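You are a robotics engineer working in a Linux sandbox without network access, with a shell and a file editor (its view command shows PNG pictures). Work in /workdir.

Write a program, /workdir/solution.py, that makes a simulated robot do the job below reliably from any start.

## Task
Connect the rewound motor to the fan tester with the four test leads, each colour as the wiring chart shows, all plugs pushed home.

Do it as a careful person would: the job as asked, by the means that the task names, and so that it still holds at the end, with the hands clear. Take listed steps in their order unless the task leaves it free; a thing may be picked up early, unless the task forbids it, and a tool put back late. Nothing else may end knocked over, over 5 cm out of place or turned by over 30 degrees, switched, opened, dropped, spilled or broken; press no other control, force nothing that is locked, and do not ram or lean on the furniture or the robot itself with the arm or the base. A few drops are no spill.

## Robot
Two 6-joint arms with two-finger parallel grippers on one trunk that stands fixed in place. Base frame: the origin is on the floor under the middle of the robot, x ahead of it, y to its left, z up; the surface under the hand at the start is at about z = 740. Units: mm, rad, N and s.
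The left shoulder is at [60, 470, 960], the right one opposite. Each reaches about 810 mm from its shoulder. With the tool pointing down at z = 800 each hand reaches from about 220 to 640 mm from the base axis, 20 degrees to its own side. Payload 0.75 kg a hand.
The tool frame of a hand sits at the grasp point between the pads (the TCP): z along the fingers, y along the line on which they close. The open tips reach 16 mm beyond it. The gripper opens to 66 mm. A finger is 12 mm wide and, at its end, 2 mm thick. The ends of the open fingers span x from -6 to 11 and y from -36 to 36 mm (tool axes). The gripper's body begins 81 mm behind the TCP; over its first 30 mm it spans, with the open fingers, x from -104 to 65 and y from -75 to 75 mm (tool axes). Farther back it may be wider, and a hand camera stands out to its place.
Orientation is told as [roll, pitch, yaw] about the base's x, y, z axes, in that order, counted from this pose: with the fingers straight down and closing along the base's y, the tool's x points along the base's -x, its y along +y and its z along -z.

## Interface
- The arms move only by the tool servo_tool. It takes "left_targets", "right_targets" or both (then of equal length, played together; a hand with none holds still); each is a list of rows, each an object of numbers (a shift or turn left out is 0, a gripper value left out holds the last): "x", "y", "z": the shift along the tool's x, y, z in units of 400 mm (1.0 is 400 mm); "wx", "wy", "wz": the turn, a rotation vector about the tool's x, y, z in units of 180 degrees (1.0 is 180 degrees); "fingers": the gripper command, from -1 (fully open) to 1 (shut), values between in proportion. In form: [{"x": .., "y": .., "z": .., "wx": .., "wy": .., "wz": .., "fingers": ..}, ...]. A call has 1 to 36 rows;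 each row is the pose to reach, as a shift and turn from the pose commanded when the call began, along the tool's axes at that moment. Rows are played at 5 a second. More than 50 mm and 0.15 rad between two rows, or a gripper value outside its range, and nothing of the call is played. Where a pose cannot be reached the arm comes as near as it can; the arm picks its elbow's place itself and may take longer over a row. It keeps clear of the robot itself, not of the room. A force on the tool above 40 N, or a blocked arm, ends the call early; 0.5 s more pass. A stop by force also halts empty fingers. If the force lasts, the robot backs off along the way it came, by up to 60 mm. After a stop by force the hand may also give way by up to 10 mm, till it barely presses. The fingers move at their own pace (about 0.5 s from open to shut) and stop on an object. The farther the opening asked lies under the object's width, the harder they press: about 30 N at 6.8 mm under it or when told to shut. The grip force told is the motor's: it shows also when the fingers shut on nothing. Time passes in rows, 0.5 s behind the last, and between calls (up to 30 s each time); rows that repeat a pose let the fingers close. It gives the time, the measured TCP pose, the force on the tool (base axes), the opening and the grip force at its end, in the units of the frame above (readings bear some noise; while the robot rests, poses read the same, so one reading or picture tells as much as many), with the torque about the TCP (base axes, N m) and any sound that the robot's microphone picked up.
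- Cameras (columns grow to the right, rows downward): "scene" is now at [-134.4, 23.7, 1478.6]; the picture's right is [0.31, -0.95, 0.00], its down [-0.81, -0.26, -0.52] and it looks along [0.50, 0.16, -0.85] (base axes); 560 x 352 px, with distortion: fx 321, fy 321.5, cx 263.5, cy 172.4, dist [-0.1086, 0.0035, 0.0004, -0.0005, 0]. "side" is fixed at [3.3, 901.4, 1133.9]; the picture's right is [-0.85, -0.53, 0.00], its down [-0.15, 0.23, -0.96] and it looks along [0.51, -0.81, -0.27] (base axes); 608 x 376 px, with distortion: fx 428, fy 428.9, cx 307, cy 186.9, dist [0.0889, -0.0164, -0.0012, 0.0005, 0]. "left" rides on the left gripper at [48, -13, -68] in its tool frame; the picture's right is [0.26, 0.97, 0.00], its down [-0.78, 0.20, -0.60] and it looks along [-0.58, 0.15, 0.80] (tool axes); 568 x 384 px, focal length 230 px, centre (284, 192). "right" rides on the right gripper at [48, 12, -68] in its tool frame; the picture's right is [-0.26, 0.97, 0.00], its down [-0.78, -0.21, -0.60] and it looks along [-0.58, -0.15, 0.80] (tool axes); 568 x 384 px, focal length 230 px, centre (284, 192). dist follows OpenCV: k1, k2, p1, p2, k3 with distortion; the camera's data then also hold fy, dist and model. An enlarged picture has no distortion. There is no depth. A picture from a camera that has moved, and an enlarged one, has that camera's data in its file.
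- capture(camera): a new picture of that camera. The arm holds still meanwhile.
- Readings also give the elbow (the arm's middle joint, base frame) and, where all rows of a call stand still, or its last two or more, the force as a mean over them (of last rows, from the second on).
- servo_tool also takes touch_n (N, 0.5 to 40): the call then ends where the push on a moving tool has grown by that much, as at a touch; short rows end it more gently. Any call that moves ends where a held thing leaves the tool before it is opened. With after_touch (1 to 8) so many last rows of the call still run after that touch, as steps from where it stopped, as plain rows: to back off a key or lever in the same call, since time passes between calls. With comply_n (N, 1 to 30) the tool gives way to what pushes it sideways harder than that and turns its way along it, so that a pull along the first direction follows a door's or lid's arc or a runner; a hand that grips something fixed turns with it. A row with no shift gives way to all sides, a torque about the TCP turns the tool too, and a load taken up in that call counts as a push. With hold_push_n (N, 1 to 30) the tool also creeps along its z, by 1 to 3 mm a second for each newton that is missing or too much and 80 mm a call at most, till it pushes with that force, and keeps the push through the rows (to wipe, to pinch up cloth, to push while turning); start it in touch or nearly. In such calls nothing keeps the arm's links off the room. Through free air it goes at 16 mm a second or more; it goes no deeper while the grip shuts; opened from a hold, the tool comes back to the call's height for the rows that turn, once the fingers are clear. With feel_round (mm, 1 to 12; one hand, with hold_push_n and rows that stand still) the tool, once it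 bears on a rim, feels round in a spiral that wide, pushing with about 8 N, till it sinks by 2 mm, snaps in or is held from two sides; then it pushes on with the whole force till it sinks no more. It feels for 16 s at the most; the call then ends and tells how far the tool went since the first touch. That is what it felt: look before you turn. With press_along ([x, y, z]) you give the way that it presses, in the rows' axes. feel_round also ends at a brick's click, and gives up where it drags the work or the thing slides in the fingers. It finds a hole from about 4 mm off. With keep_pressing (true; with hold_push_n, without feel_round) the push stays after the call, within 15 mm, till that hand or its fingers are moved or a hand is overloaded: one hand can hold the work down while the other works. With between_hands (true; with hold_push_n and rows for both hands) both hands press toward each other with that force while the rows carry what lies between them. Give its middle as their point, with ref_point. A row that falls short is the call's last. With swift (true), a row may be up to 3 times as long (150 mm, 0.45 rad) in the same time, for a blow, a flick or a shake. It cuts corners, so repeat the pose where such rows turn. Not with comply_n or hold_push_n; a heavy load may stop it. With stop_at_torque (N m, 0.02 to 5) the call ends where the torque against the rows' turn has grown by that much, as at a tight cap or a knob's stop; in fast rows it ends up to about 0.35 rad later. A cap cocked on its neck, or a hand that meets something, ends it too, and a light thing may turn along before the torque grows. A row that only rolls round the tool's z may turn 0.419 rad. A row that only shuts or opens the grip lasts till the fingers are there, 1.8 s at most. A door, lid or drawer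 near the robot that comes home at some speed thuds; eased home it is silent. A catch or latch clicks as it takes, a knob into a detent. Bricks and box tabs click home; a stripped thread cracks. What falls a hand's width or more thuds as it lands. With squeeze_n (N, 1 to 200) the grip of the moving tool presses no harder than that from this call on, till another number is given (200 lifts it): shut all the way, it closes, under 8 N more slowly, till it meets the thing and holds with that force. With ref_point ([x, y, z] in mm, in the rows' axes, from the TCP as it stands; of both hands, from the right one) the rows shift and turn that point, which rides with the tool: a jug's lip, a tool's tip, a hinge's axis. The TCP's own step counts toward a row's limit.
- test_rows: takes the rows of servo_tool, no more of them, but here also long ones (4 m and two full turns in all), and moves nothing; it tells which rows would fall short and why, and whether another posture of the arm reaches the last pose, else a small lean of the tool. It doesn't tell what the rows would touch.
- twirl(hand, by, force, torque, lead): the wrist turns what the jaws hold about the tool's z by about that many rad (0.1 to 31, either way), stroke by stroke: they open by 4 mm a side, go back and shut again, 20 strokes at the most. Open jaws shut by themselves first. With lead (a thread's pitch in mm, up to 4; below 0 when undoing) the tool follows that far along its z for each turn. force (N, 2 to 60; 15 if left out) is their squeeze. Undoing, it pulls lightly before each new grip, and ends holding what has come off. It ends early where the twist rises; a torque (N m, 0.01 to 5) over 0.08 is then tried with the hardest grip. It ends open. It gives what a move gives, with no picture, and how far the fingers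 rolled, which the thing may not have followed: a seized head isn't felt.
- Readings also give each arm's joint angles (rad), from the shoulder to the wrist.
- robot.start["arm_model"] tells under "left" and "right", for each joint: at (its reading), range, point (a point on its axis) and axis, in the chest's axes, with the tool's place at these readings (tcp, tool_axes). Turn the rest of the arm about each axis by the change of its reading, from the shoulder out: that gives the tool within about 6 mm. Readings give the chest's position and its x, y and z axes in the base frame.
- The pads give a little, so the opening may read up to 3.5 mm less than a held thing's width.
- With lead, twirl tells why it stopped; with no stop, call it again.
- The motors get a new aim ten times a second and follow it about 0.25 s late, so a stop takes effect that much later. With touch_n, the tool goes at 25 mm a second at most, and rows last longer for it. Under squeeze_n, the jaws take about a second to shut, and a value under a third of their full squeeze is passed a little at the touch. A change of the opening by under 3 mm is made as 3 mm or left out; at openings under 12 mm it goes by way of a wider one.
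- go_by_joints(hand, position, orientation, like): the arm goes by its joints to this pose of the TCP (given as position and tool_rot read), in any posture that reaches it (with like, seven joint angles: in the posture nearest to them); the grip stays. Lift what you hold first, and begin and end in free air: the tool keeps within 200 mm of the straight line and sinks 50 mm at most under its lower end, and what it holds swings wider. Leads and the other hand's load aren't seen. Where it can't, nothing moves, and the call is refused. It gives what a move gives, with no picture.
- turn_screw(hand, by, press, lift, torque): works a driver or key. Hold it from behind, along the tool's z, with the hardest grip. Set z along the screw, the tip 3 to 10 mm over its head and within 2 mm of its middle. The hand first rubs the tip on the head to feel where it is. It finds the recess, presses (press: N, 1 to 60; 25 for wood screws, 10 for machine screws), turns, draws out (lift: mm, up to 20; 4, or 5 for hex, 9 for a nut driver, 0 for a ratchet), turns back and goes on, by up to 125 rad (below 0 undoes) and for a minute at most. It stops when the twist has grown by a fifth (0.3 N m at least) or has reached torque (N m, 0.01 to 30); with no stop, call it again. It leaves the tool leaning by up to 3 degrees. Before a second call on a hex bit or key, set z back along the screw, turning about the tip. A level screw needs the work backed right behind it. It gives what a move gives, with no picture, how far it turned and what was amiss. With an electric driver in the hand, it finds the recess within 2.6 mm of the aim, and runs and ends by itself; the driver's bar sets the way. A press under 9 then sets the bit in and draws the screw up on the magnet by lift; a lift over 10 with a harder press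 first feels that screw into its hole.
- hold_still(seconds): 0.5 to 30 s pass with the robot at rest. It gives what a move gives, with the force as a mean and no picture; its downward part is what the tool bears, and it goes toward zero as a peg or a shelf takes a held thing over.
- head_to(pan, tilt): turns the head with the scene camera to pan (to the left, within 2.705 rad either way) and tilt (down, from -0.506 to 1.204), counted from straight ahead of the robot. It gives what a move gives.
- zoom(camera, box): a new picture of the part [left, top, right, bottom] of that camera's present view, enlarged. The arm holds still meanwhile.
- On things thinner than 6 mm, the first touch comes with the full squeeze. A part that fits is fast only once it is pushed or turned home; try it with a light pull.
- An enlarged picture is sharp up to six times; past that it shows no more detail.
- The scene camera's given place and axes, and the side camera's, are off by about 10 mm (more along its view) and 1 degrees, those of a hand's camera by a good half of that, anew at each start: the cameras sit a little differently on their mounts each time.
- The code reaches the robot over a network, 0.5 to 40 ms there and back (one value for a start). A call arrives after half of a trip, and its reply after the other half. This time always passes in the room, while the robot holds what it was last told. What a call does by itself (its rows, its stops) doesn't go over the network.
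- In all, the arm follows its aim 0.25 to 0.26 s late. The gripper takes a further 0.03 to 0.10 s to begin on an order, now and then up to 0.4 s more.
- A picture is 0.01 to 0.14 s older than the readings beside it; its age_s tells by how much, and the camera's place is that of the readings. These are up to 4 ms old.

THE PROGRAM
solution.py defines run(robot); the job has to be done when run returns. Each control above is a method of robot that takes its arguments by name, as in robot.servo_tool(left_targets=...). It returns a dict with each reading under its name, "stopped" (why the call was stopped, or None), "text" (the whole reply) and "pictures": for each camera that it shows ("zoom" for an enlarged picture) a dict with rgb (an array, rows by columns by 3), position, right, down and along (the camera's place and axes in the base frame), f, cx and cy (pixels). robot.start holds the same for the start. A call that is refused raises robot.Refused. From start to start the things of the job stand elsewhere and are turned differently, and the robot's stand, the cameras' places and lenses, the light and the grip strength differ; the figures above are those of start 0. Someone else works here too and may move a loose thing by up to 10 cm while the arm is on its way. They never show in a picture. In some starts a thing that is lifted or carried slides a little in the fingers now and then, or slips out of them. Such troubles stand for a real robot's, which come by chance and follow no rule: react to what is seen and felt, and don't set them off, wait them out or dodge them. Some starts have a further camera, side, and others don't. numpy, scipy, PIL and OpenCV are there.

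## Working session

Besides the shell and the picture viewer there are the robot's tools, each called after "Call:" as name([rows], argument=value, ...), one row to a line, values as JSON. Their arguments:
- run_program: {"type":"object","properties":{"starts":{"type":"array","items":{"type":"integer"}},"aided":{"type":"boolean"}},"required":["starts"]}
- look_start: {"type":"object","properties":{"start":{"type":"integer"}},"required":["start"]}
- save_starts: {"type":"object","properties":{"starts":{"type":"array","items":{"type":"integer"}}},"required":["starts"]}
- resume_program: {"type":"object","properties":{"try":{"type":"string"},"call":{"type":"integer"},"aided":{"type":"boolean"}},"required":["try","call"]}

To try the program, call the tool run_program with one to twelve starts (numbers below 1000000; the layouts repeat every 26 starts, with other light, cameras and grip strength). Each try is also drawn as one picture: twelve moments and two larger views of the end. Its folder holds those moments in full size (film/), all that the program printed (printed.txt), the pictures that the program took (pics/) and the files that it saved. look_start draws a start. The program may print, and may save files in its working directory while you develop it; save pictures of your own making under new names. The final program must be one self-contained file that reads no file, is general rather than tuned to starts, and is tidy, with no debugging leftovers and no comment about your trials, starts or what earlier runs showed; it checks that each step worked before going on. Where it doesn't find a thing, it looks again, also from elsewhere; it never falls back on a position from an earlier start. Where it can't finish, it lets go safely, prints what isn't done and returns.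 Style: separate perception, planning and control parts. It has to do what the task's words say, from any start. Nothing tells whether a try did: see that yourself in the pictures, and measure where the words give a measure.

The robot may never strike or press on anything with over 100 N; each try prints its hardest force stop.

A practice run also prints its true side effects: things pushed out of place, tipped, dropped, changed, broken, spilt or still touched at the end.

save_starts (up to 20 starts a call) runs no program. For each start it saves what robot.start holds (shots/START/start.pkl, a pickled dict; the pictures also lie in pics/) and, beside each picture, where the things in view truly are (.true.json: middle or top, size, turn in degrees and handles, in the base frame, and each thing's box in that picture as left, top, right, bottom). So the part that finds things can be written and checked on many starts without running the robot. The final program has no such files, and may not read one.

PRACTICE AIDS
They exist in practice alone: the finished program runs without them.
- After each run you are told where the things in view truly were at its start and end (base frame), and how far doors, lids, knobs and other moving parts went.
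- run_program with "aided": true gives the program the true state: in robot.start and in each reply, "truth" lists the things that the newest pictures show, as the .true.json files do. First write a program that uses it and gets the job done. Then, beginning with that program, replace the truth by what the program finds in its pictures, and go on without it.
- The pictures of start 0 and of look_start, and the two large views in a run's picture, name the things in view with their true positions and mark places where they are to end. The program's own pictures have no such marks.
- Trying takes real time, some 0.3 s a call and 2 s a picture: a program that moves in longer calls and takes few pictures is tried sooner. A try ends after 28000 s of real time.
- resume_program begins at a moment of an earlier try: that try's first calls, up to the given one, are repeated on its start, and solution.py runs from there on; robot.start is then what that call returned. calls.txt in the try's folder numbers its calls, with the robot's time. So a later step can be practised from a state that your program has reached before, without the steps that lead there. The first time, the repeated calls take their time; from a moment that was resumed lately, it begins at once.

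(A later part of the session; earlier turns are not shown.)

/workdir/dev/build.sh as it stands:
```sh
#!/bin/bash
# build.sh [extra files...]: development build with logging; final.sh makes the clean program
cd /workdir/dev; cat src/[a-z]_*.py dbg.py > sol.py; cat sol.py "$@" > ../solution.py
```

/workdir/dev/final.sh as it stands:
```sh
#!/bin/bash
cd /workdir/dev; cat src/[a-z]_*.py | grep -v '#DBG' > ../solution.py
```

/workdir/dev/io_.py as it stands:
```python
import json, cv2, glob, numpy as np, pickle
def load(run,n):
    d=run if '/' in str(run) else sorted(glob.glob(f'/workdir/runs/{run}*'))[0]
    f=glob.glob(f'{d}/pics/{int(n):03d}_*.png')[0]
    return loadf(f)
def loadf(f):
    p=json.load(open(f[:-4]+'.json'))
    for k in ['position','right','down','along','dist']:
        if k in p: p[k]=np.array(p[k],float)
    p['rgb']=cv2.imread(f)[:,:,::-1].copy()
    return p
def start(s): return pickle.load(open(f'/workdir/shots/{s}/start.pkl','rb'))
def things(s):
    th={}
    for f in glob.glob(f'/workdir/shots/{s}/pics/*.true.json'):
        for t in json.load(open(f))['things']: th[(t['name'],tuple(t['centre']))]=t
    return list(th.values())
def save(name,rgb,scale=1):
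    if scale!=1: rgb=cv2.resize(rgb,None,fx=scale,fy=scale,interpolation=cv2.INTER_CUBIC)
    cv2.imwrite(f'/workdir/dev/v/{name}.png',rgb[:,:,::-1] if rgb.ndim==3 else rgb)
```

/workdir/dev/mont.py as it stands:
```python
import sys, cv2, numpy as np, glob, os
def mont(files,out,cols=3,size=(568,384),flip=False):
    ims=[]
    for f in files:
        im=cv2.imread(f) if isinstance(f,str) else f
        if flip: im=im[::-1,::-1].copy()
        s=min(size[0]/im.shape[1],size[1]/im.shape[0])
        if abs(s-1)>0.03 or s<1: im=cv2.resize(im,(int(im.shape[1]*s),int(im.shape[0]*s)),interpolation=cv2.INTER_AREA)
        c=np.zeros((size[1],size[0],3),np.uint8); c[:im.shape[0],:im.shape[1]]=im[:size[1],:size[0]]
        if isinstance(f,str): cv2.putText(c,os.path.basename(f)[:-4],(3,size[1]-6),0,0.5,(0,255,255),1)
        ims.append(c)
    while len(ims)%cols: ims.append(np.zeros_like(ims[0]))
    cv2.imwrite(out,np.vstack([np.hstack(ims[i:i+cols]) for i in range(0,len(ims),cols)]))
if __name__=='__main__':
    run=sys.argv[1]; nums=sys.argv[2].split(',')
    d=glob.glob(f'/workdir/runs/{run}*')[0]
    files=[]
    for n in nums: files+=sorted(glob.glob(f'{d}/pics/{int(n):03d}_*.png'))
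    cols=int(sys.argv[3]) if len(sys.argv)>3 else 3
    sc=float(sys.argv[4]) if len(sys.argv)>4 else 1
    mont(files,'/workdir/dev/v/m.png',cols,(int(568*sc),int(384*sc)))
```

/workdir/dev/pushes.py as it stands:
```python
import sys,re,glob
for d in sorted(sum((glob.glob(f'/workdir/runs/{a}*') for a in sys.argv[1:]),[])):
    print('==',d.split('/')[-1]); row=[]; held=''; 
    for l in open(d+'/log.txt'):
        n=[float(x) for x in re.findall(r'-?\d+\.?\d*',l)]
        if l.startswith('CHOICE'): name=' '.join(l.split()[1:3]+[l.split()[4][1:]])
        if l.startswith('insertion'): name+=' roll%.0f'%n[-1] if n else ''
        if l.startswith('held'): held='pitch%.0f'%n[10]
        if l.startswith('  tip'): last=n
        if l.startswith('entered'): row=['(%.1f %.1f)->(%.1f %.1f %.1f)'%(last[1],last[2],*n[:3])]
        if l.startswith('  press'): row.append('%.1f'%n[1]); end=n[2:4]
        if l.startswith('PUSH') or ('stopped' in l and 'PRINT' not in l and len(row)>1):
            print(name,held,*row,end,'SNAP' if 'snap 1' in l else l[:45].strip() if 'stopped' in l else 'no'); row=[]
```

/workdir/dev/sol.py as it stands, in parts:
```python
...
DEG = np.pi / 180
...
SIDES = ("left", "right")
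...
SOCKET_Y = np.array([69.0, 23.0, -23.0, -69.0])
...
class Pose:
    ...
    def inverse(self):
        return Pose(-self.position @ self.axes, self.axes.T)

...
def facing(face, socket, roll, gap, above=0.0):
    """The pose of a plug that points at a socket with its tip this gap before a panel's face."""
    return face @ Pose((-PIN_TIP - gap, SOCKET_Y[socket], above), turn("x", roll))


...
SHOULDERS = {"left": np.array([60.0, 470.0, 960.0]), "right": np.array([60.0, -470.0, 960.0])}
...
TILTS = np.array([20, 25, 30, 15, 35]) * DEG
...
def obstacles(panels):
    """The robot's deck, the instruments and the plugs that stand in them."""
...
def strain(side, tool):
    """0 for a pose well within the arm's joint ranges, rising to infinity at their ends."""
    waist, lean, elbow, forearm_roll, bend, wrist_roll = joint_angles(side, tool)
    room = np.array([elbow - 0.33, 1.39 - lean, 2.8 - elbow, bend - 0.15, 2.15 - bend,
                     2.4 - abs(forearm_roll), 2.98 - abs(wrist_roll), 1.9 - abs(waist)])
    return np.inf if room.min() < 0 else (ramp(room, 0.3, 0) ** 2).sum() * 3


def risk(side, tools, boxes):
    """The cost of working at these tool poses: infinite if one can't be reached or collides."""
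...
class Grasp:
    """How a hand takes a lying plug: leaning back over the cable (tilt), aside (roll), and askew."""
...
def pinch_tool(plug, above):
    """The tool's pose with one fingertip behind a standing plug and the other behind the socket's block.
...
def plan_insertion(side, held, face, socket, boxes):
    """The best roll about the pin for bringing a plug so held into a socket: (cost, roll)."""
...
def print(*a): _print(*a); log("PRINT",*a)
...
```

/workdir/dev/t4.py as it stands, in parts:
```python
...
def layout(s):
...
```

```bash
cd /workdir/runs; for s in 0 1 3; do echo == $s; grep -n -E "^(CHOICE|PRINT|sight|lay aside|   stopped)" 024_start$s/log.txt | cut -c1-190; done
```

```text
== 0
12:CHOICE yellow motor 2.10 (left 20.00 0.00 0.00) call 19
13:sight ((1.30 [-13.  -11.5   0. ] 0.00))
59:CHOICE yellow tester 5.18 (left 25.00 20.00 0.00) call 64
60:sight ((1.30 [-29.5 -18.    0. ] -2.50))
155:CHOICE red tester 3.58 (right 25.00 0.00 0.00) call 151
156:sight ((1.22 [-23.5 -18.5   0. ] -2.50))
226:CHOICE red motor 2.10 (left 20.00 0.00 0.00) call 215
227:sight ((1.29 [-12.5  -1.5   0. ] 2.50))
237:   stopped: stopped in row 1 (left hand): the force on the tool passed its limit at 40 N (the readings are from after the  call 230
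239:PRINT Setback: the fingers did not close on the red plug alone.
245:CHOICE red motor 2.45 (left 25.00 0.00 0.00) call 239
246:sight ((1.30 [-12.5  -2.    0. ] 2.50))
346:lay aside [370.  325.  746.5] 0.00
347:PRINT Setback: the motor's sockets are out of sight.
353:CHOICE red motor 2.10 (left 20.00 0.00 0.00) call 343
354:sight ((1.30 [ -7. -11.   0.] -2.50))
492:lay aside [420.  325.  746.5] 0.00
493:PRINT Setback: the motor's sockets are out of sight.
499:CHOICE red motor 2.24 (left 20.00 5.00 0.00) call 476
500:sight ((1.30 [ -5.  -15.5   0. ] 0.00))
628:lay aside [395.  300.  746.5] 0.00
629:PRINT Setback: the motor's sockets are out of sight.
635:CHOICE red motor 2.17 (left 20.00 5.00 0.00) call 600
636:sight ((1.30 [ -3.  -12.5   0. ] -3.00))
754:lay aside [420.  275.  746.5] 0.00
755:PRINT Setback: the motor's sockets are out of sight.
761:CHOICE red motor 2.45 (left 25.00 0.00 0.00) call 719
762:sight ((1.30 [  0.5 -10.    0. ] -5.00))
923:lay aside [420.  350.  746.5] -45.00
924:   stopped: stopped in row 28 (left hand): the held thing left the tool; the commanded pose is now the measured one call 867
925:PRINT Setback: the left arm was stopped: stopped in row 28 (left hand): the held thing left the tool; the commanded pose is now the measured one.
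931:CHOICE blue motor 14.91 (left 25.00 -40.00 -15.00) call 873
932:sight ((1.23 [ -4.5 -11.5   0. ] 2.00))
948:PRINT Setback: the fingers did not close on the blue plug alone.
954:CHOICE black motor 2.10 (left 20.00 0.00 0.00) call 906
955:sight ((0.75 [ -9. -13.   0.] 0.00))
956:PRINT Setback: the black plug is not where it was seen.
957:PRINT Not done: the black lead is not plugged into the motor.
958:PRINT Not done: the black lead is not plugged into the tester.
959:PRINT Not done: the blue lead is not plugged into the motor.
960:PRINT Not done: the blue lead is not plugged into the tester.
961:PRINT Not done: the red lead is not plugged into the motor.
== 1
12:CHOICE red tester 2.48 (right 25.00 0.00 0.00) call 20
13:sight ((1.15 [-5.5 14.5  0. ] -3.00))
65:CHOICE red motor 2.16 (left 20.00 -5.00 0.00) call 68
66:sight ((1.30 [ 0.5 22.5  0. ] 0.00))
115:CHOICE blue motor 2.59 (left 20.00 -10.00 0.00) call 118
116:sight ((1.30 [-3. 28.  0.] 2.50))
164:CHOICE blue tester 2.67 (right 25.00 10.00 0.00) call 165
165:sight ((1.30 [-6.5  5.   0. ] -7.00))
214:CHOICE yellow motor 4.72 (left 20.00 0.00 0.00) call 212
215:sight ((1.30 [ 0.5 30.   0. ] 2.50))
266:lay aside [370.   25.  746.5] 0.00
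268:   stopped: stopped in row 14 (left hand): the arm was blocked (hand on something outside); the commanded pose is now the  call 268
269:PRINT Setback: the left arm was stopped: stopped in row 14 (left hand): the arm was blocked (hand on something outside); the commanded pose is now the measured one.
274:CHOICE yellow tester 5.87 (left 30.00 -10.00 0.00) call 275
276:sight ((1.19 [ 7.  -8.5  0. ] 2.50))
314:   stopped: stopped in row 1 (left hand): the arm was blocked; the commanded pose is now the measured one call 315
378:   stopped: stopped in row 1 (left hand): the arm was blocked; the commanded pose is now the measured one call 367
408:   stopped: stopped in row 1 (left hand): the arm was blocked; the commanded pose is now the measured one call 392
439:   stopped: stopped in row 1 (left hand): the force on the tool passed its limit at 40 N (the readings are from after the  call 419
466:   stopped: stopped in row 1 (left hand): the force on the tool passed its limit at 40 N (the readings are from after the  call 441
482:lay aside [ 320.  -125.   746.5] -45.00
483:PRINT Setback: the yellow plug did not go home.
488:CHOICE yellow tester 6.96 (left 30.00 0.00 0.00) call 464
489:sight ((1.30 [-4.5 29.   0. ] -2.00))
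552:CHOICE black tester 2.42 (right 25.00 0.00 0.00) call 527
553:sight ((1.18 [18.  57.5  0. ] 7.50))
554:PRINT Setback: the black plug is not where it was seen.
558:CHOICE black tester 2.91 (right 20.00 0.00 0.00) call 537
559:sight ((1.08 [12. 53.  0.] 10.00))
560:PRINT Setback: the black plug is not where it was seen.
564:CHOICE black motor 2.10 (left 20.00 0.00 0.00) call 547
565:sight ((1.13 [ 1.  24.5  0. ] 2.50))
620:CHOICE black tester 2.42 (right 25.00 0.00 0.00) call 611
621:sight ((1.02 [ 5. 11.  0.] 2.50))
641:PRINT Setback: the fingers did not get astride the black plug.
645:CHOICE black tester 2.74 (left 25.00 -5.00 0.00) call 649
646:sight ((1.22 [ 3.  30.5  0. ] 10.00))
667:lay aside [370.   75.  746.5] 0.00
668:PRINT Setback: the tester's sockets are not where they were seen.
672:CHOICE black tester 2.91 (right 25.00 -10.00 0.00) call 692
673:sight ((1.11 [ 9.5 45.   0. ] 179.50))
674:PRINT Setback: the black plug is not where it was seen.
678:CHOICE black tester 3.72 (right 20.00 -10.00 0.00) call 702
679:sight ((1.09 [ 6.  38.5  0. ] -170.50))
680:PRINT Setback: the black plug is not where it was seen.
681:PRINT Not done: the black lead is not plugged into the tester.
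== 3
12:CHOICE black tester 10.86 (right 30.00 30.00 15.00) call 19
13:sight ((1.22 [ 21.5 -22.5   0. ] 5.00))
58:   stopped: stopped in row 2 (right hand): the held thing left the tool; the commanded pose is now the measured one call 63
61:PRINT Setback: the black plug does not sit well in the fingers.
68:CHOICE red tester 2.42 (right 25.00 0.00 0.00) call 73
69:sight ((1.18 [ 15.  -23.5   0. ] -2.50))
122:CHOICE red motor 2.10 (left 20.00 0.00 0.00) call 128
123:sight ((1.30 [-16.5 -13.5   0. ] 10.00))
184:CHOICE blue tester 3.89 (right 25.00 15.00 0.00) call 189
185:sight ((1.30 [ 17. -21.   0.] 0.00))
233:CHOICE blue motor 4.63 (left 20.00 -20.00 -15.00) call 239
234:sight ((1.30 [-16.    3.5   0. ] 2.50))
279:CHOICE yellow motor 2.10 (left 20.00 0.00 0.00) call 282
280:sight ((1.30 [-21.5  -5.5   0. ] 5.00))
326:CHOICE yellow tester 2.45 (right 25.00 0.00 0.00) call 329
327:sight ((1.10 [ 12.  -17.5   0. ] -2.50))
411:CHOICE black motor 2.10 (left 20.00 0.00 0.00) call 404
412:sight ((1.10 [-20.5  -6.    0. ] 2.50))
467:PRINT Setback: no loose plug was found within reach.
479:PRINT Setback: no loose plug was found within reach.
491:PRINT Setback: no loose plug was found within reach.
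503:PRINT Setback: no loose plug was found within reach.
515:PRINT Setback: no loose plug was found within reach.
527:PRINT Setback: no loose plug was found within reach.
539:PRINT Setback: no loose plug was found within reach.
540:PRINT Not done: the black lead is not plugged into the tester.
```

```bash
cd /workdir/runs/024_start1; sed -n '548,563p;616,681p' log.txt | cut -c1-200; ls pics | grep png | awk -F_ '$1>=590 && $1<=800' | tr '\n' ' '; sed -n '520,540p' calls.txt | tr '\n' ';'
```

```text
RESULT yellow tester tip [13.8 -0.1  0.1] ((yellow [463. -89. 788.] -83.00) (yellow [ 333. -150.  747.] -34.00) (fan te [540. -61. 815.] -86.00))
track motor 0.98 [0. 0. 0.][0. 0. 0.]
track tester 0.97 [0. 0. 0.][ 0.  0. -0.]
lying black ((1.28 [326.5 289. ] 67.00) (1.09 [325.   39.5] 76.50))
CHOICE black tester 2.42 (right 25.00 0.00 0.00) call 527
sight ((1.18 [18.  57.5  0. ] 7.50))
PRINT Setback: the black plug is not where it was seen.
track motor 0.98 [0. 0. 0.][0. 0. 0.]
track tester 0.97 [0. 0. 0.][ 0.  0. -0.]
lying black ((1.28 [326.5 289. ] 67.00) (1.10 [325.   39.5] 76.50))
CHOICE black tester 2.91 (right 20.00 0.00 0.00) call 537
sight ((1.08 [12. 53.  0.] 10.00))
PRINT Setback: the black plug is not where it was seen.
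track motor 0.98 [0. 0. 0.][0. 0. 0.]
track tester 0.97 [0. 0. 0.][ 0.  0. -0.]
lying black ((1.28 [326.5 289. ] 67.00) (1.09 [325.   39.5] 76.50))
lying black ()
lying black ((0.84 [330.5  49. ] 74.50))
lying black ((0.88 [ 511. -473.] 45.50) (0.81 [ 570.5 -481. ] 81.50))
lying black ((1.18 [331.   73.5] 76.50))
CHOICE black tester 2.42 (right 25.00 0.00 0.00) call 611
sight ((1.02 [ 5. 11.  0.] 2.50))
refit [336.   83.8 753.4] [78.5 -1.9 -1.3] 0.76 120
      d188_plug
refit [332.5  75.7 749.9] [79.2 -0.6 -1.5] 0.87 157
      d189_plug
refit [332.7  71.1 752.1] [78.1 -1.  -2.8] 0.81 123
      d190_plug
refit [332.4  69.7 752.8] [77.6 -0.7 -3.1] 0.82 116
      d191_plug
astride 2.17 -1.98 10.16 [-1.  -0.5  2.1]
refit [331.6  70.9 753.4] [75.5 -0.5 -3.1] 0.85 130
      d192_plug
refit [330.6  67.4 752.5] [74.9 -0.7 -3.3] 0.84 119
      d193_plug
astride 1.69 0.20 10.15 [0.9 2.1 0.9]
refit [328.3  67.4 752.1] [73.7 -0.3 -2.8] 0.82 127
      d194_plug
refit [328.3  65.3 752.8] [73.1 -1.6 -3.4] 0.85 120
      d195_plug
astride 1.49 0.47 9.47 [-1.8 -3.6  1. ]
PRINT Setback: the fingers did not get astride the black plug.
track motor 0.98 [0. 0. 0.][0. 0. 0.]
track tester 0.97 [0. 0. 0.][ 0.  0. -0.]
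lying black ((1.06 [315.5  34. ] 62.00))
CHOICE black tester 2.74 (left 25.00 -5.00 0.00) call 649
sight ((1.22 [ 3.  30.5  0. ] 10.00))
refit [319.7  67.4 746.3] [72.4 -2.2 -1.1] 0.78 117
      d196_plug
refit [318.3  64.1 745.7] [73.7  1.5 -1.2] 0.87 151
      d197_plug
refit [319.2  64.5 743.3] [73.9 -0.4  0.9] 0.92 134
      d198_plug
refit [317.5  66.9 744.4] [76.2 -1.1 -0.5] 0.96 124
      d199_plug
astride -0.72 -2.51 5.66 [ 3.6 -7.2 -1.4]
refit [315.6  67.7 745.3] [77.8  0.  -1.8] 0.99 147
      d200_plug
refit [316.2  70.  744.9] [77.   0.3 -1.8] 0.91 118
      d201_plug
astride -1.45 -0.03 3.31 [-1.8  4.5  0.6]
width 11.90 [-0.9  4.4  1. ]
held [-4.   0.2  2.7][-0.  -0.3 -0. ] abs [-2.3  0.2 -0.5][-0.   4.7 -0. ] 0.90 54
track tester 0.74 [0. 0. 0.][ 0.  0. -0.]
insertion 3.18 -5.00
      d203_high
lookout 0.90 [13.  12.1  8.1][ 0.1 -0.1 -0.1] 0.27 18
lay aside [370.   75.  746.5] 0.00
PRINT Setback: the tester's sockets are not where they were seen.
track motor 0.98 [0. 0. 0.][0. 0. 0.]
track tester 0.97 [0. 0. 0.][ 0.  0. -0.]
lying black ((1.24 [356.5  99. ] 98.50))
CHOICE black tester 2.91 (right 25.00 -10.00 0.00) call 692
sight ((1.11 [ 9.5 45.   0. ] 179.50))
PRINT Setback: the black plug is not where it was seen.
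track motor 0.98 [0. 0. 0.][0. 0. 0.]
track tester 0.97 [0. 0. 0.][ 0.  0. -0.]
lying black ((1.25 [356.5 100. ] 101.00))
CHOICE black tester 3.72 (right 20.00 -10.00 0.00) call 702
sight ((1.09 [ 6.  38.5  0. ] -170.50))
PRINT Setback: the black plug is not where it was seen.
PRINT Not done: the black lead is not plugged into the tester.
590_zoom.png 591_zoom.png 594_zoom.png 595_zoom.png 598_zoom.png 601_zoom.png 607_zoom.png 610_zoom.png 611_zoom.png 613_zoom.png 616_zoom.png 617_zoom.png 622_zoom.png 623_zoom.png 635_zoom.png 636_zoom.png 642_zoom.png 643_zoom.png 644_zoom.png 645_zoom.png 647_left.png 649_left.png 651_left.png 656_right.png 658_right.png 660_zoom.png 661_zoom.png 663_zoom.png 667_zoom.png 671_zoom.png 674_zoom.png 679_zoom.png 682_zoom.png 687_zoom.png 694_zoom.png 695_zoom.png 696_zoom.png 697_zoom.png 701_zoom.png 702_zoom.png 705_zoom.png 708_zoom.png 713_zoom.png 716_zoom.png 721_zoom.png 724_zoom.png 725_zoom.png 728_zoom.png 738_zoom.png 739_zoom.png 740_zoom.png 741_zoom.png 744_zoom.png 749_zoom.png 750_zoom.png 751_zoom.png 752_zoom.png 755_zoom.png 520 612.3 s servo_tool;521 620.9 s servo_tool;522 628.6 s servo_tool;523 629.8 s servo_tool;524 629.8 s zoom;525 630.6 s zoom;526 631.4 s zoom;527 631.5 s zoom;528 640.0 s servo_tool;529 642.6 s servo_tool;530 642.6 s zoom;531 644.0 s servo_tool;532 651.9 s servo_tool;533 654.2 s servo_tool;534 654.2 s zoom;535 655.1 s zoom;536 655.9 s zoom;537 655.9 s zoom;538 664.4 s servo_tool;539 667.0 s servo_tool;540 667.0 s zoom;
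```

```bash
cd /workdir/runs/024_start1; ls pics | grep png | awk -F_ '$1>=566 && $1<=585' | tr '\n' ' '; cd /workdir/dev; python3 mont.py 024_start1 571,574,661,663,687,752,755 3 0.9; ls /workdir/runs/024_start1/pics | grep png | tail -14 | tr '\n' ' '
```

```text
567_zoom.png 568_zoom.png 569_zoom.png 570_zoom.png 573_zoom.png 577_zoom.png 578_zoom.png 579_zoom.png 580_zoom.png 584_zoom.png 721_zoom.png 724_zoom.png 725_zoom.png 728_zoom.png 738_zoom.png 739_zoom.png 740_zoom.png 741_zoom.png 744_zoom.png 749_zoom.png 750_zoom.png 751_zoom.png 752_zoom.png 755_zoom.png 
```

View /workdir/dev/v/m.png

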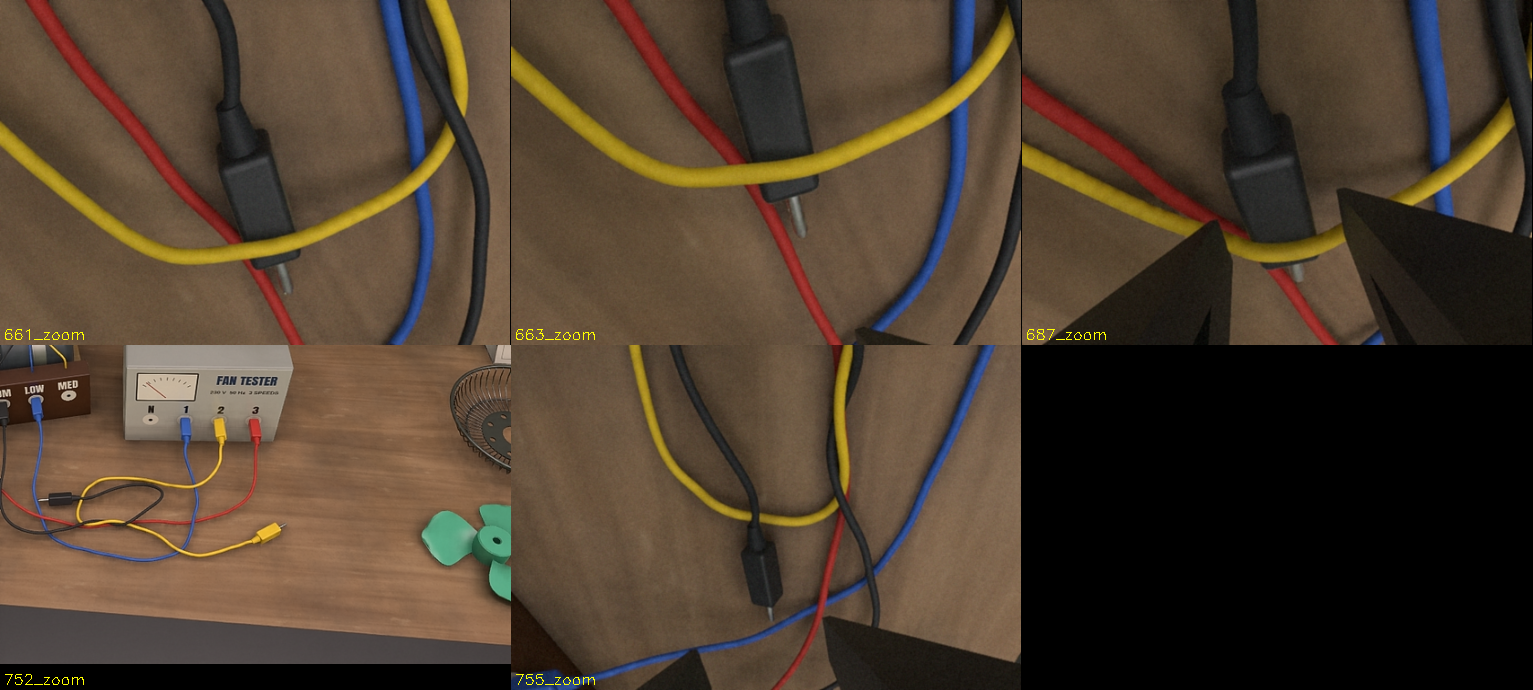

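```bash
cd /workdir/dev; python3 pushes.py 024 | cut -c1-170; sed -n '12,58p' ../runs/024_start3/log.txt | cut -c1-150 | grep -v "^      d"
```

```text
== 024_start0
yellow motor left roll0 pitch-2 (0.5 0.1)->(6.9 -0.8 -0.8) 8.3 9.8 11.7 15.8 [-1.3, -0.9] SNAP
yellow tester left roll-15 pitch16 (-0.4 -0.9)->(5.9 -2.2 -4.6) 6.4 6.4 6.9 7.1 7.1 7.9 8.0 8.1 8.2 8.3 8.9 10.4 12.4 19.4 [-3.1, 1.2] no
yellow tester left roll-15 pitch8 (-0.1 -0.2)->(9.1 -1.1 -0.6) 10.1 10.6 10.5 11.0 12.3 14.2 16.8 [-1.3, -0.5] SNAP
red tester right roll25 pitch4 (-0.3 0.3)->(1.7 2.3 -1.4) 1.7 1.8 1.8 1.9 [3.2, -1.5] no
red tester right roll25 pitch2 (0.0 0.1)->(4.9 1.0 -0.9) 8.5 9.3 10.1 14.6 [1.4, -0.2] SNAP
red motor left roll5 pitch3 (-0.6 0.0)->(7.1 -0.6 -1.4) 7.5 8.8 10.2 10.7 11.3 11.8 12.1 14.6 20.2 [4.1, -1.1] no
red motor left roll5 pitch1 (-0.2 0.1)->(5.7 -0.6 -1.4) 7.4 8.9 9.7 9.9 10.3 11.6 11.6 20.5 [3.5, -1.5] no
red motor left roll0 pitch4 (0.1 -0.2)->(8.0 -1.0 -1.2) 8.8 9.8 11.4 12.2 12.7 14.4 19.5 [2.6, -1.7] no
red motor left roll0 pitch2 (0.7 0.6)->(7.0 -0.3 -1.3) 8.5 10.2 11.0 11.7 12.8 16.5 19.4 [3.3, -1.5] no
red motor left roll0 pitch-1 (-0.6 -0.6)->(5.1 -0.5 -0.6) 7.0 7.2 7.3 7.7 8.8 11.5 16.2 21.2 [5.1, -0.8] no
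red motor left roll0 pitch0 (0.9 0.2)->(7.7 -0.5 -1.8) 8.9 9.8 10.3 11.3 11.7 15.5 20.0 [3.4, -1.3] no
red motor left roll0 pitch-10 (-0.1 -0.5)->(6.9 -0.2 -0.9) 7.7 9.5 10.5 10.8 12.1 17.0 19.7 [3.7, -1.2] no
red motor left roll0 pitch-13 (0.1 0.2)->(6.4 -0.3 -1.7) 6.8 8.1 10.0 10.6 10.9 14.5 20.2 [3.7, -1.3] no
red motor left roll0 pitch-1 (-0.2 0.3)->(6.7 -0.7 -1.3) 7.1 8.0 9.9 10.9 11.6 14.3 19.2 [3.1, -1.4] no
red motor left roll0 pitch-4 (-0.0 0.6)->(6.2 -0.8 -1.2) 7.4 9.0 10.1 10.7 13.4 18.3 [1.6, -1.3] no
red motor left roll0 pitch-8 (0.7 0.6)->(6.9 -1.0 -0.0) 7.3 7.6 7.9 8.4 9.2 13.2 17.5 21.0 [4.1, -0.5] no
red motor left roll0 pitch3 (0.4 0.5)->(6.8 -1.0 -1.3) 7.6 9.0 10.4 11.2 11.8 12.4 18.1 [2.4, -0.8] no
red motor left roll0 pitch-5 (0.1 -0.9)->(7.1 -0.4 -1.4) 7.6 8.5 9.0 10.7 12.2 17.3 20.8 [4.4, -1.9] no
red motor left roll0 pitch-8 (-0.0 0.4)->(6.7 -0.7 -1.5) 8.6 9.7 10.6 11.1 11.8 14.0 19.9 [2.7, -1.3] no
red motor left roll0 pitch-11 (-0.1 0.7)->(5.7 -0.8 -1.5) 6.1 8.5 10.2 10.6 12.8 16.8 20.3 [3.5, -1.0] no
== 024_start1
red tester right roll0 pitch8 (0.2 0.7)->(3.7 0.9 -1.1) 7.9 10.8 11.6 14.8 [0.1, -1.2] SNAP
red motor left roll0 pitch1 (-0.8 0.0)->(6.8 -0.5 -1.2) 7.8 9.3 11.6 12.3 14.2 16.6 [-0.4, -1.6] SNAP
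blue motor left roll-5 pitch1 (-0.2 -0.2)->(5.4 -0.4 -0.7) 8.1 9.4 11.1 11.6 15.1 [-0.4, -1.0] SNAP
blue tester right roll0 pitch6 (-0.2 0.7)->(5.1 0.3 -0.8) 5.9 7.9 9.7 10.2 10.9 11.4 11.7 13.6 16.3 [-0.6, -1.1] SNAP
yellow motor left roll-25 pitch-1 (0.4 0.7)->(5.9 -1.7 -0.7) 7.5 9.3 10.0 11.5 14.5 [-1.2, -1.0] SNAP
yellow tester left roll-20 pitch6 (-0.6 0.4)->(4.4 -1.3 -0.6) 5.2 6.0 9.2 10.1 10.9 11.3 11.7 13.1 [-2.5, -1.2] stopped: stopped in row 1 (left hand): the
yellow tester left roll-20 pitch3 (0.5 -0.1)->(2.2 -2.3 -1.7) 2.2 2.3 2.3 3.4 [-2.5, -1.9] no
yellow tester left roll-20 pitch2 (0.4 -0.1)->(2.3 -1.8 -1.7) 2.3 2.6 3.0 9.2 11.2 12.3 13.7 [-4.6, -3.0] stopped: stopped in row 1 (left hand): the
yellow tester left roll-20 pitch-2 (0.5 0.4)->(4.3 -1.3 -0.8) 6.2 8.1 8.6 9.0 10.1 11.2 13.7 [-1.7, -1.1] stopped: stopped in row 1 (left hand): the
yellow tester left roll-20 pitch-6 (0.2 0.9)->(4.6 -1.4 -0.6) 7.3 7.9 7.9 8.3 10.6 [-4.3, -1.2] stopped: stopped in row 1 (left hand): the
yellow tester left roll-20 pitch-7 (0.1 -0.5)->(2.0 -1.6 -1.2) 2.1 2.4 5.3 [-2.3, -5.6] stopped: stopped in row 1 (left hand): the
yellow tester left roll-20 pitch16 (-1.3 3.9)->(7.8 -0.9 -0.1) 8.4 9.0 9.7 10.2 11.3 13.1 [-0.5, -0.5] SNAP
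black motor left roll0 pitch-0 (-0.1 -0.8)->(4.7 -0.1 -0.5) 6.0 6.5 8.7 9.5 10.4 10.9 12.5 13.6 15.7 [-0.0, -1.0] SNAP
== 024_start3
black tester right roll20 pitch-3 (4.3 3.4)->(-0.4 4.7 -2.7) -0.4 -0.4 -0.4 -0.3 [5.7, -3.4] no
red tester right roll0 pitch4 (0.3 -0.1)->(6.2 -0.1 -1.4) 7.6 9.8 10.5 11.7 12.2 12.4 17.4 [-0.7, -1.3] SNAP
red motor left roll0 pitch4 (-0.2 0.1)->(7.2 -0.2 -0.9) 8.0 10.4 10.8 12.2 13.0 13.3 15.6 20.3 [2.4, -0.7] SNAP
blue tester right roll10 pitch6 (0.4 0.1)->(3.9 1.0 -1.3) 3.9 3.9 4.0 10.6 16.5 [0.5, -1.0] SNAP
blue motor left roll0 pitch1 (-0.3 0.1)->(6.6 -0.5 -0.3) 9.4 10.6 11.4 13.3 15.9 [-0.4, -0.0] SNAP
yellow motor left roll0 pitch1 (0.7 0.3)->(3.5 -1.2 -1.9) 3.6 3.8 10.3 13.5 17.2 [-0.6, -1.7] SNAP
yellow tester right roll5 pitch6 (0.1 -0.6)->(1.6 4.3 -1.4) 1.5 1.5 1.6 1.6 [4.9, -1.7] no
yellow tester right roll5 pitch6 (0.0 0.2)->(6.0 0.4 -0.6) 8.3 9.2 10.2 10.8 13.7 [0.7, -0.6] SNAP
black motor left roll0 pitch0 (0.7 0.3)->(5.7 -0.5 -0.7) 8.4 10.0 10.4 11.4 11.9 12.5 13.8 16.8 [-0.0, -1.0] SNAP
CHOICE black tester 10.86 (right 30.00 30.00 15.00) call 19
sight ((1.22 [ 21.5 -22.5   0. ] 5.00))
refit [521.5 -99.1 756.8] [-91.6   1.3  -3.1] 0.96 160
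refit [514.3 -96.3 752.4] [-90.2   2.4  -1.4] 0.82 148
refit [513.  -93.3 753.5] [-90.2   2.2  -2.8] 0.99 149
refit [512.5 -92.9 754. ] [-90.4   2.   -3. ] 0.96 129
astride 0.58 0.54 1.92 [-1.6 -1.8  1.7]
width 12.30 [-10.1 -12.1   6.3]
held [-0.9  0.  -4.1][ 0.  -0.2 -0. ] abs [-2.   0.  -5.9][-0.   9.8 -0. ] 0.41 28
track tester 0.29 [-35.8 -18.    0. ][0.  0.  8.6]
insertion 3.68 20.00
lookout 0.79 [11.1  1.2 10.8][-2.4 -2.5  2.4] 0.98 196
twist [0. 0. 0.][-0.6  1.6  3.8]
held [-0.2 -0.  -2.6][-0.  -0.2 -0. ] abs [-2.6  0.  -8.4][-0.   9.7 -0. ] 0.44 34
measure [-1.7  3.  -1. ][-0.1  0.1  0.2] 0.91 64
  tip [-12.9  -1.2   0.4]
  edge [-4.5  1.3  0.1] [-0.2 -0.1 -0.4]
  edge [-4.8 -0.7 -1.1] [-0.  -0.   0.2]
  edge [-4.7 -0.1  0.4] [0.1 0.  0. ]
held [-2.9  0.1  0.9][-0.  -0.6 -0. ] abs [-5.4  0.1 -7.1][-0.   9.1 -0. ] 0.41 33
measure [-0.8 -0.1  0.2][0.  0.  0.1] 0.79 62
  tip [-6.6 -0.1  1. ]
  edge [-6.1 -0.1 -0.2] [0.  0.  0.2]
held [-0.8 -0.  -0.8][ -0.  -11.7  -0. ] abs [-6.3  0.1 -7.8][-0.  -2.5 -0. ] 0.40 40
measure [ 0.1 -0.1 -0.2][-0. -0. -0.] 0.65 35
  tip [-7.4 -1.4  4.5]
  edge [-5.3 -0.2  0.7] [ 0.1 -0.2  0.2]
  edge [-4.6  0.4 -0.2] [0.1 0.1 0. ]
held [-1.4  0.   1.2][-0.  -0.3 -0. ] abs [-7.7  0.1 -6.7][-0.  -2.8 -0.1] 0.42 42
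measure [-1.4 -3.7 -1.9][-0.5 -0.   0.4] 0.88 92
  tip [-4.2  4.3  3.4]
entered? [-0.4  4.7 -2.7] [-17.6 -19.8   2.6]
  press 2.00 [-0.4  4.8 -2.8] [-19.  -18.7   2.4]
  press 3.50 [-0.4  4.9 -3. ] [-7.1  1.9  4.8]
  press 5.00 [-0.4  5.  -3.1] [-14.9  -6.7   3.3]
  press 6.50 [-0.3  5.7 -3.4] [-12.7  -2.    6. ]
PUSH tester 0 right snap 0 F 6.50 tip [-0.3  5.7 -3.4]
   stopped: stopped in row 2 (right hand): the held thing left the tool; the commanded pose is now the measured one call 63
```

```bash
cd /workdir/runs; grep -E "^(CHOICE|entered|  press|PUSH|  slack|   stopped)" 024_start1/log.txt | cut -c1-100 | sed -n '1,8p;27,38p;47,58p;66,76p'; echo; grep -E "^(held)" 024_start*/log.txt | awk '{print $(NF-1)}' | sort -n | uniq -c | awk '{printf "%s:%s ",$2,$1}'; cat 029_start1/printed.txt | head -40 | cut -c1-150
```

```text
CHOICE red tester 2.48 (right 25.00 0.00 0.00) call 20
entered? [ 3.7  0.9 -1.1] [-13.4 -12.2   8.9]
  press 2.00 [ 7.9  0.1 -0.7] [-8.8 -7.7  4.4]
  press 3.50 [10.8  0.3 -0.8] [-14.5 -11.4   4.7]
  press 5.00 [11.6  0.2 -0.9] [-18.1  -9.6   6.8]
  press 6.50 [14.8  0.1 -1.2] [-16.5  -8.4   4.2]
PUSH tester 3 right snap 1 F 6.50 tip [14.8  0.1 -1.2]
  slack [15.3  0.5 -1. ] [-2.2  0.   7.9]
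  slack [14.9 -0.4 -0.9] [-5.2  5.   7.6]
CHOICE blue tester 2.67 (right 25.00 10.00 0.00) call 165
entered? [ 5.1  0.3 -0.8] [-10.4 -12.9   4.3]
  press 2.00 [ 5.9  0.1 -1.1] [-11.8 -11.1   3.5]
  press 3.50 [ 7.9 -0.4 -0.7] [-12.3 -11.4   3.4]
  press 5.00 [ 9.7 -0.4 -0.8] [-16.2 -12.5   3. ]
  press 6.50 [10.2 -0.5 -0.9] [-19.9 -13.7   3.7]
  press 8.00 [10.9 -0.4 -0.9] [-17.9  -9.1   3.2]
  press 9.50 [11.4 -0.6 -1. ] [-21.8 -11.3   4. ]
  press 11.00 [11.7 -0.5 -1.1] [-26.8 -17.9   3.8]
  press 12.50 [13.6 -0.4 -1.2] [-26.5 -16.2   2.4]
  press 14.00 [16.3 -0.6 -1.1] [-28.8 -13.8   3.8]
  press 8.00 [14.5 -1.2 -1. ] [-12.9   6.8   2.1]
PUSH motor 3 left snap 1 F 8.00 tip [14.5 -1.2 -1. ]
  slack [14.7 -1.3 -0.9] [-2.7  3.3  2.4]
   stopped: stopped in row 14 (left hand): the arm was blocked (hand on something outside); the comm
CHOICE yellow tester 5.87 (left 30.00 -10.00 0.00) call 275
entered? [ 4.4 -1.3 -0.6] [-13.2  17.8   2.6]
  press 2.00 [ 5.2 -1.5 -0.7] [-11.8  15.4   5.2]
  press 3.50 [ 6.  -1.3 -0.8] [-14.7  16.3   3.9]
  press 5.00 [ 9.2 -1.1 -0.9] [-18.   18.8   3.2]
  press 6.50 [10.1 -1.3 -1.2] [-21.9  19.9   5.3]
  press 8.00 [10.9 -1.6 -1.2] [-26.   24.    6.5]
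  press 9.50 [11.3 -1.7 -1.3] [-25.7  21.1   5.7]
  press 5.00 [ 2.3 -2.5 -2.1] [-17.7  12.6   6.3]
  press 6.50 [ 3.4 -2.5 -1.9] [-21.3  22.    3.8]
PUSH tester 2 left snap 0 F 6.50 tip [ 3.4 -2.5 -1.9]
  slack [10.3 -2.1 -0.9] [ 6.7 -9.9  1.8]
entered? [ 2.3 -1.8 -1.7] [-17.7  23.7   6.6]
  press 2.00 [ 2.3 -2.3 -2.3] [-20.8  26.8   7.4]
  press 3.50 [ 2.6 -2.4 -2.4] [-22.8  26.2   8. ]
  press 5.00 [ 3.  -2.4 -2.4] [-23.8  25.5   5.6]
  press 6.50 [ 9.2 -1.4 -2.1] [-15.4  10.7   1.1]
  press 8.00 [11.2 -3.1 -2.7] [-27.3  25.1   5.6]
  press 9.50 [12.3 -4.1 -2.9] [-30.1  23.3   3.5]

0.00:1 0.40:1 0.41:2 0.42:1 0.44:1 0.59:1 0.65:1 0.69:1 0.70:1 0.71:1 0.75:1 0.76:2 0.77:1 0.79:2 0.83:1 0.84:3 0.85:1 0.86:4 0.87:6 0.88:5 0.89:9 0.90:9 0.91:3 0.92:11 0.93:15 0.94:6 0.95:11 0.96:9 0.97:12 0.98:20 0.99:16 1.00:18 0.0
0.0
0.0
0.0
```

```bash
cd /workdir/runs/024_start3; grep -n -E "^(lying|panel)" log.txt | sed -n '1,12p' | cut -c1-160;  sed -n '455,470p' log.txt | cut -c1-200; ls pics | grep png | awk -F_ '$1>=488 && $1<=520' | tr '\n' ' '; cd /workdir/dev; python3 -c "
from mont import *
import glob
f=sorted(glob.glob('/workdir/runs/024_start3/pics/*.png'))
f=[x for x in f if int(x.split('/')[-1][:3])>=int(f[-1].split('/')[-1][:3])-16 ]
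print([x.split('/')[-1] for x in f])
mont(f[:6],'v/m.png',3,(500,330))"
```

```text
3:panel motor 1.00 [521.9 165.4 788.5] 6.36
4:panel tester 0.99 [556.6 -60.2 788.5] -8.34
8:lying black ((1.27 [429.5 412.5] 98.50) (1.23 [508.5 -90.5] -91.00) (0.97 [252.5 560.5] 34.00) (0.83 [247.5 460. ] 86.00))
9:lying blue ((1.23 [ 453.5 -158. ] -96.00) (1.22 [505. 350.] 81.50))
10:lying yellow ((1.30 [ 344.  -148.5] -96.00) (1.30 [391. 383.] 79.00))
11:lying red ((1.30 [356.5 276.5] 93.50) (1.29 [ 414. -250.] -81.50))
64:lying black ((1.27 [429.5 413.5] 98.50) (1.00 [255.5 561.5] 46.00) (0.84 [245.5 457. ] 91.00))
65:lying blue ((1.23 [ 453.5 -158. ] -96.00) (1.22 [505. 350.] 81.50))
66:lying yellow ((1.30 [ 344.  -148.5] -96.00) (1.30 [391. 383.] 79.00))
67:lying red ((1.30 [358.5 277. ] 86.00) (1.29 [ 414. -250.] -81.50))
118:lying black ((1.26 [429.5 412.5] 98.50) (1.01 [256.5 562.5] 46.00) (0.81 [247.5 453.5] 84.00))
119:lying blue ((1.22 [505. 350.] 81.50) (1.11 [ 455.5 -159. ] -93.50))
RESULT black motor tip [15.6  0.2 -0.5] ((black  [510. 187. 789.] 173.00) (black  [548.  13. 748.] 26.00) (rewoun [598. 173. 805.] -84.00) (fan te [625. -75. 815.] -98.00))
track motor 0.96 [1.9 3.4 0. ][ 0.   0.  -1.4]
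track tester 0.94 [ 1. -1.  0.][0. 0. 0.]
lying black ((1.01 [256.5 562.5] 46.00))
lying black ((0.98 [268.5 197.5] -98.50) (0.90 [275.  548.5] 72.00))
lying black ((0.93 [249.5  47. ] -93.50))
lying black ()
lying black ((0.91 [ 587. -466.] 14.00) (0.81 [ 260.  -375.5] 81.50))
lying black ()
lying black ((0.90 [ 374. -425.] 2.00))
lying black ((0.80 [ 568.  -422.5] -170.00))
lying black ((0.80 [ 567.5 -431.5] -163.00))
PRINT Setback: no loose plug was found within reach.
track motor 0.95 [1.9 3.4 0. ][ 0.   0.  -1.4]
track tester 0.95 [ 1. -1.  0.][ 0.  0. -0.]
lying black ((0.99 [257.5 562.5] 46.00))
488_zoom.png 493_zoom.png 494_zoom.png 495_zoom.png 496_zoom.png 498_left.png 501_left.png 503_left.png 507_right.png 509_right.png 512_right.png 515_scene.png 516_zoom.png 517_zoom.png 519_scene.png 520_zoom.png ['687_right.png', '689_right.png', '691_right.png', '695_scene.png', '696_zoom.png', '697_zoom.png', '699_scene.png', '700_zoom.png', '701_zoom.png']
```

View /workdir/dev/v/m.png

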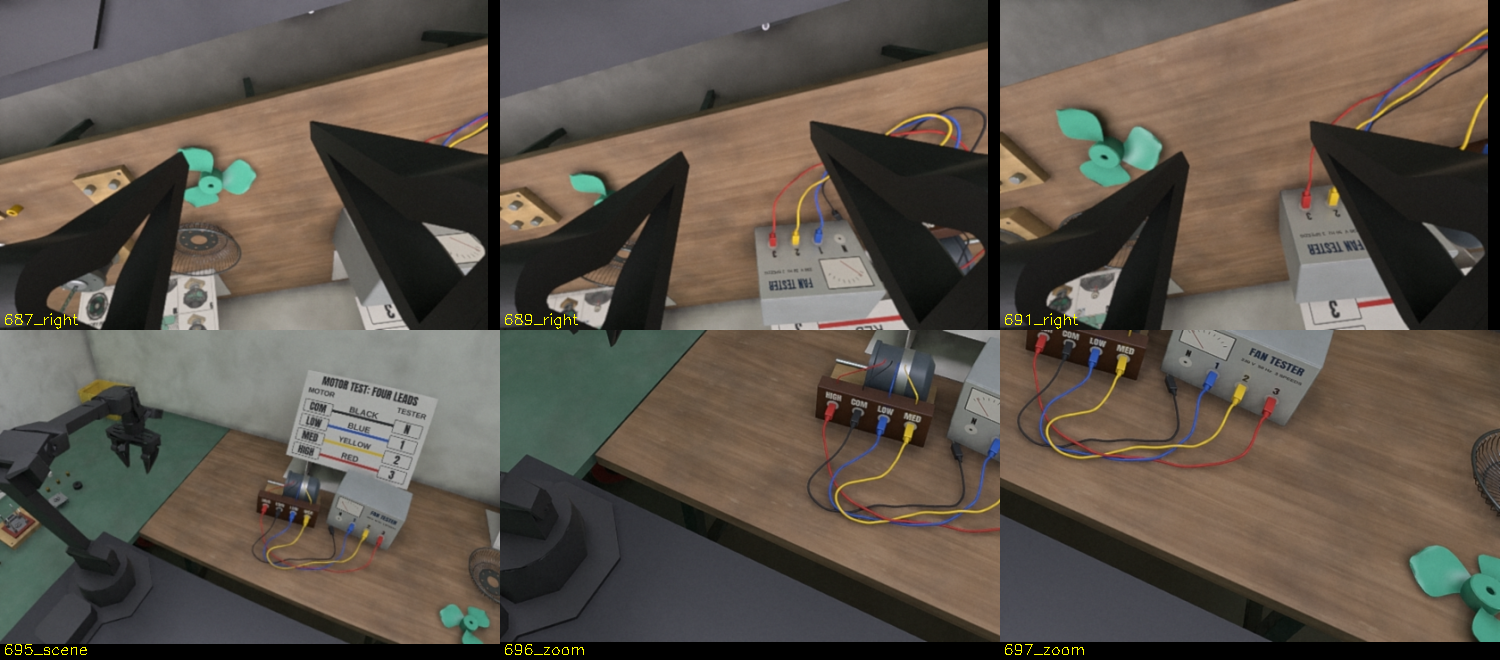

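```bash
cd /workdir/dev; cat lay.py; echo ------; cat t7.py | head -30; echo -----; cat t6.py | head -40
```

```text
from t4 import *
ims=[]
COL={'black':(0,0,0),'blue':(255,60,0),'yellow':(0,190,230),'red':(0,0,255)}
for s in range(20):
    P,L=layout(s); im=np.full((200,360,3),230,np.uint8)
    px=lambda p:(int((560-p[1])*0.38),int((700-p[0])*0.38))
    for b in obstacles(P.values())[1:]:
        c=b.corners[[0,2,6,4]]; cv2.polylines(im,[np.array([px(p) for p in c])],True,(90,90,90),1)
    for n,p in P.items():
        for c in COLOURS:
            k=W[c][0 if n=='motor' else 1]; cv2.circle(im,px(p.pose@(0,SOCKET_Y[k],0)),3,COL[c],-1)
    for c in COLOURS:
        for p in L[c]: cv2.line(im,px(p@(-15,0,0)),px(p@(22,0,0)),COL[c],4)
        if len(L[c])==2: cv2.line(im,px(L[c][0].position),px(L[c][1].position),COL[c],1)
    cv2.putText(im,str(s),(3,14),0,0.5,(0,0,0),1); im[:,-1]=0; im[-1]=0; ims.append(im)
cv2.imwrite('v/m.png',np.vstack([np.hstack(ims[i:i+4]) for i in range(0,20,4)]))
------
from io_ import *; from sol import *
import glob
R='/workdir/runs/029_start1/pics/'
print(sorted(x.split('/')[-1] for x in glob.glob(R+'*.png'))[-12:])
v=View(loadf(R+'018_zoom.png'))
f=find_socket_rows(v,(480,170),(60,130))[0][1]; f=fit_upright(v,f); print(f.position,f.heading/DEG)
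im=cv2.resize(v.rgb.astype(np.uint8),None,fx=3,fy=3,interpolation=cv2.INTER_CUBIC)
def line(a,b,c=(0,255,0)):
    for p in v.project(f@np.linspace(a,b,14)): cv2.circle(im,tuple(int(x) for x in (p+0.5)*3),1,c,-1)
for z in(37.5,):
  for x in (0,26): line((x,-100,z),(x,100,z))
line((0,100,-48.5),(0,-100,-48.5))
cv2.imwrite('v/m.png',im[150:1020,400:1400,::-1])
for px in [(151,218),(153,244),(434,182),(438,209),(166,321),(440,285)]: print(px,v.on_plane(np.array([px]),f,0), v.on_plane(np.array([px]),f@Pose((0,0,37.5)),2))
-----
import sys; sys.path.insert(0,'/workdir')
from t4 import *
for s in range(20):
    P,L=layout(s); t0=time.time(); o=[]
    for c in COLOURS:
        for n,k in zip(('motor','tester'),W[c]):
            pl=[p for p in L[c] if (p.position[1]>100)==(n=='motor')]
            if n not in P or not pl: o.append('?'); continue
            B=obstacles(P.values())
            cost,g=plan_connection(pl[0],P[n].pose,k,B)
            if cost==np.inf: o.append(f'NONE{c[:3]}{pl[0].position[:2]}h{pl[0].heading/DEG:.0f}'); continue
            ic,roll=plan_insertion(g.side,g.held,P[n].pose,k,B)
            legs=[(PARKING[g.side],g.standoff(pl[0])),(g.tool(pl[0],70),lookout(P[n].pose,k,roll)@g.held.inverse),(facing(P[n].pose,k,roll,-14)@g.held.inverse@Pose((0,0,-70)),PARKING[g.side])]
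            rs=[plan_route(g.side,a,b,B) for a,b in legs]
            P[n].plugs[k]=c
            o.append(f'{g.side[0]}{cost:.1f}'+(f'[t{g.tilt/DEG:.0f} r{g.roll/DEG:.0f} s{g.skew/DEG:.0f} i{roll/DEG:.0f}]' if cost>4 else '')+'/'+','.join(f'{min(clearance(g.side,p,B) for p in r):.0f}' for r in rs))
    print(s,*o,f'{time.time()-t0:.0f}s')
```

```bash
cd /workdir/dev; ./build.sh; sed -n 1,25p t4.py; cat > t8.py <<'EOF'
from t4 import *
def lever(side,face,k):
    return abs((face.inverse@SHOULDERS[side])[1]-SOCKET_Y[k])
for s in range(20):
    P,L=layout(s); B=obstacles(P.values()); o=[]
    for n,ks in (('motor',(3,)),('tester',(0,1,2,3))):
        for k in ks:
            e=''
            for side in SIDES:
                c=min(plan_insertion(side,Grasp(side,t).held,P[n].pose,k,B)[0]+((t-TILTS[0])/(8*DEG))**2 for t in TILTS)
                if c<np.inf: e+=f'{side[0]}{lever(side,P[n].pose,k):.0f}/{c:.0f} '
            o.append(f'{n[0]}{k}:{e:18s}')
    plug=facing(P['motor'].pose,0,0,-9)
    print(f'{s:2d}',*o,'pinch',round(risk('left',[pinch_tool(plug,75)],B),1),round(strain('left',pinch_tool(plug,0)),1))
EOF
python3 t8.py
```

```text
from io_ import *; from sol import *; from t2 import truepanel
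import re,time
np.set_printoptions(precision=0,suppress=True,linewidth=200)
def layout(s):
    T=things(s); P={}
    for f in glob.glob(f'/workdir/runs/*_start{s}/*.txt'): pass
    for t in T:
        if t['name'] in('rewound motor','fan tester'):
            p=truepanel(t); p.position[2]=SOCKET_Z; n=t['name'].split()[1]; P[n]=Panel(n,p,None,None)
    L={}
    for c in COLOURS:
        lead=[t for t in T if t['name']==c+' test lead']; L[c]=[]
        for t in T:
            if t['name']==c+' test plug':
                ce=np.array(t['centre']); h=np.pi/2*np.sign(ce[1]-100)
                if lead:
                    k=min(np.array(lead[0]['corners']),key=lambda k:np.linalg.norm(k-ce))
                    if np.linalg.norm(k-ce)<35: h=np.arctan2(*(ce-k)[1::-1])
                if all(np.linalg.norm(ce-p.position)>5 for p in L[c]): L[c].append(level_pose(*ce[:2],PLUG_Z,h))
    return P,L
W={'black':(1,0),'blue':(2,1),'yellow':(3,2),'red':(0,3)}
if __name__=='__main__':
  for s in range(20):
    P,L=layout(s); t0=time.time(); o=[]
    for c in COLOURS:
 0 m3:l318/2             t0:l217/2             t1:l263/2             t2:l309/3 r603/8      t3:l355/4 r557/3      pinch 0.0 0.0
 1 m3:l455/4             t0:l441/2 r499/3      t1:l487/3 r453/2      t2:l533/4 r407/2      t3:l579/8 r361/2      pinch 0.0 0.0
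 2 m3:l305/2             t0:l446/2 r494/4      t1:l492/3 r448/3      t2:l538/5 r402/2      t3:l584/10 r356/2     pinch 0.0 0.0
 3 m3:l431/2 r502/8      t0:l391/5 r540/5      t1:l437/6 r494/3      t2:l483/13 r448/2     t3:r402/2             pinch 0.0 0.0Traceback (most recent call last):
  File "/workdir/dev/t8.py", line 10, in <module>
    c=min(plan_insertion(side,Grasp(side,t).held,P[n].pose,k,B)[0]+((t-TILTS[0])/(8*DEG))**2 for t in TILTS)
  File "/workdir/dev/t8.py", line 10, in <genexpr>
    c=min(plan_insertion(side,Grasp(side,t).held,P[n].pose,k,B)[0]+((t-TILTS[0])/(8*DEG))**2 for t in TILTS)
                                                 ~^^^
KeyError: 'motor'
```

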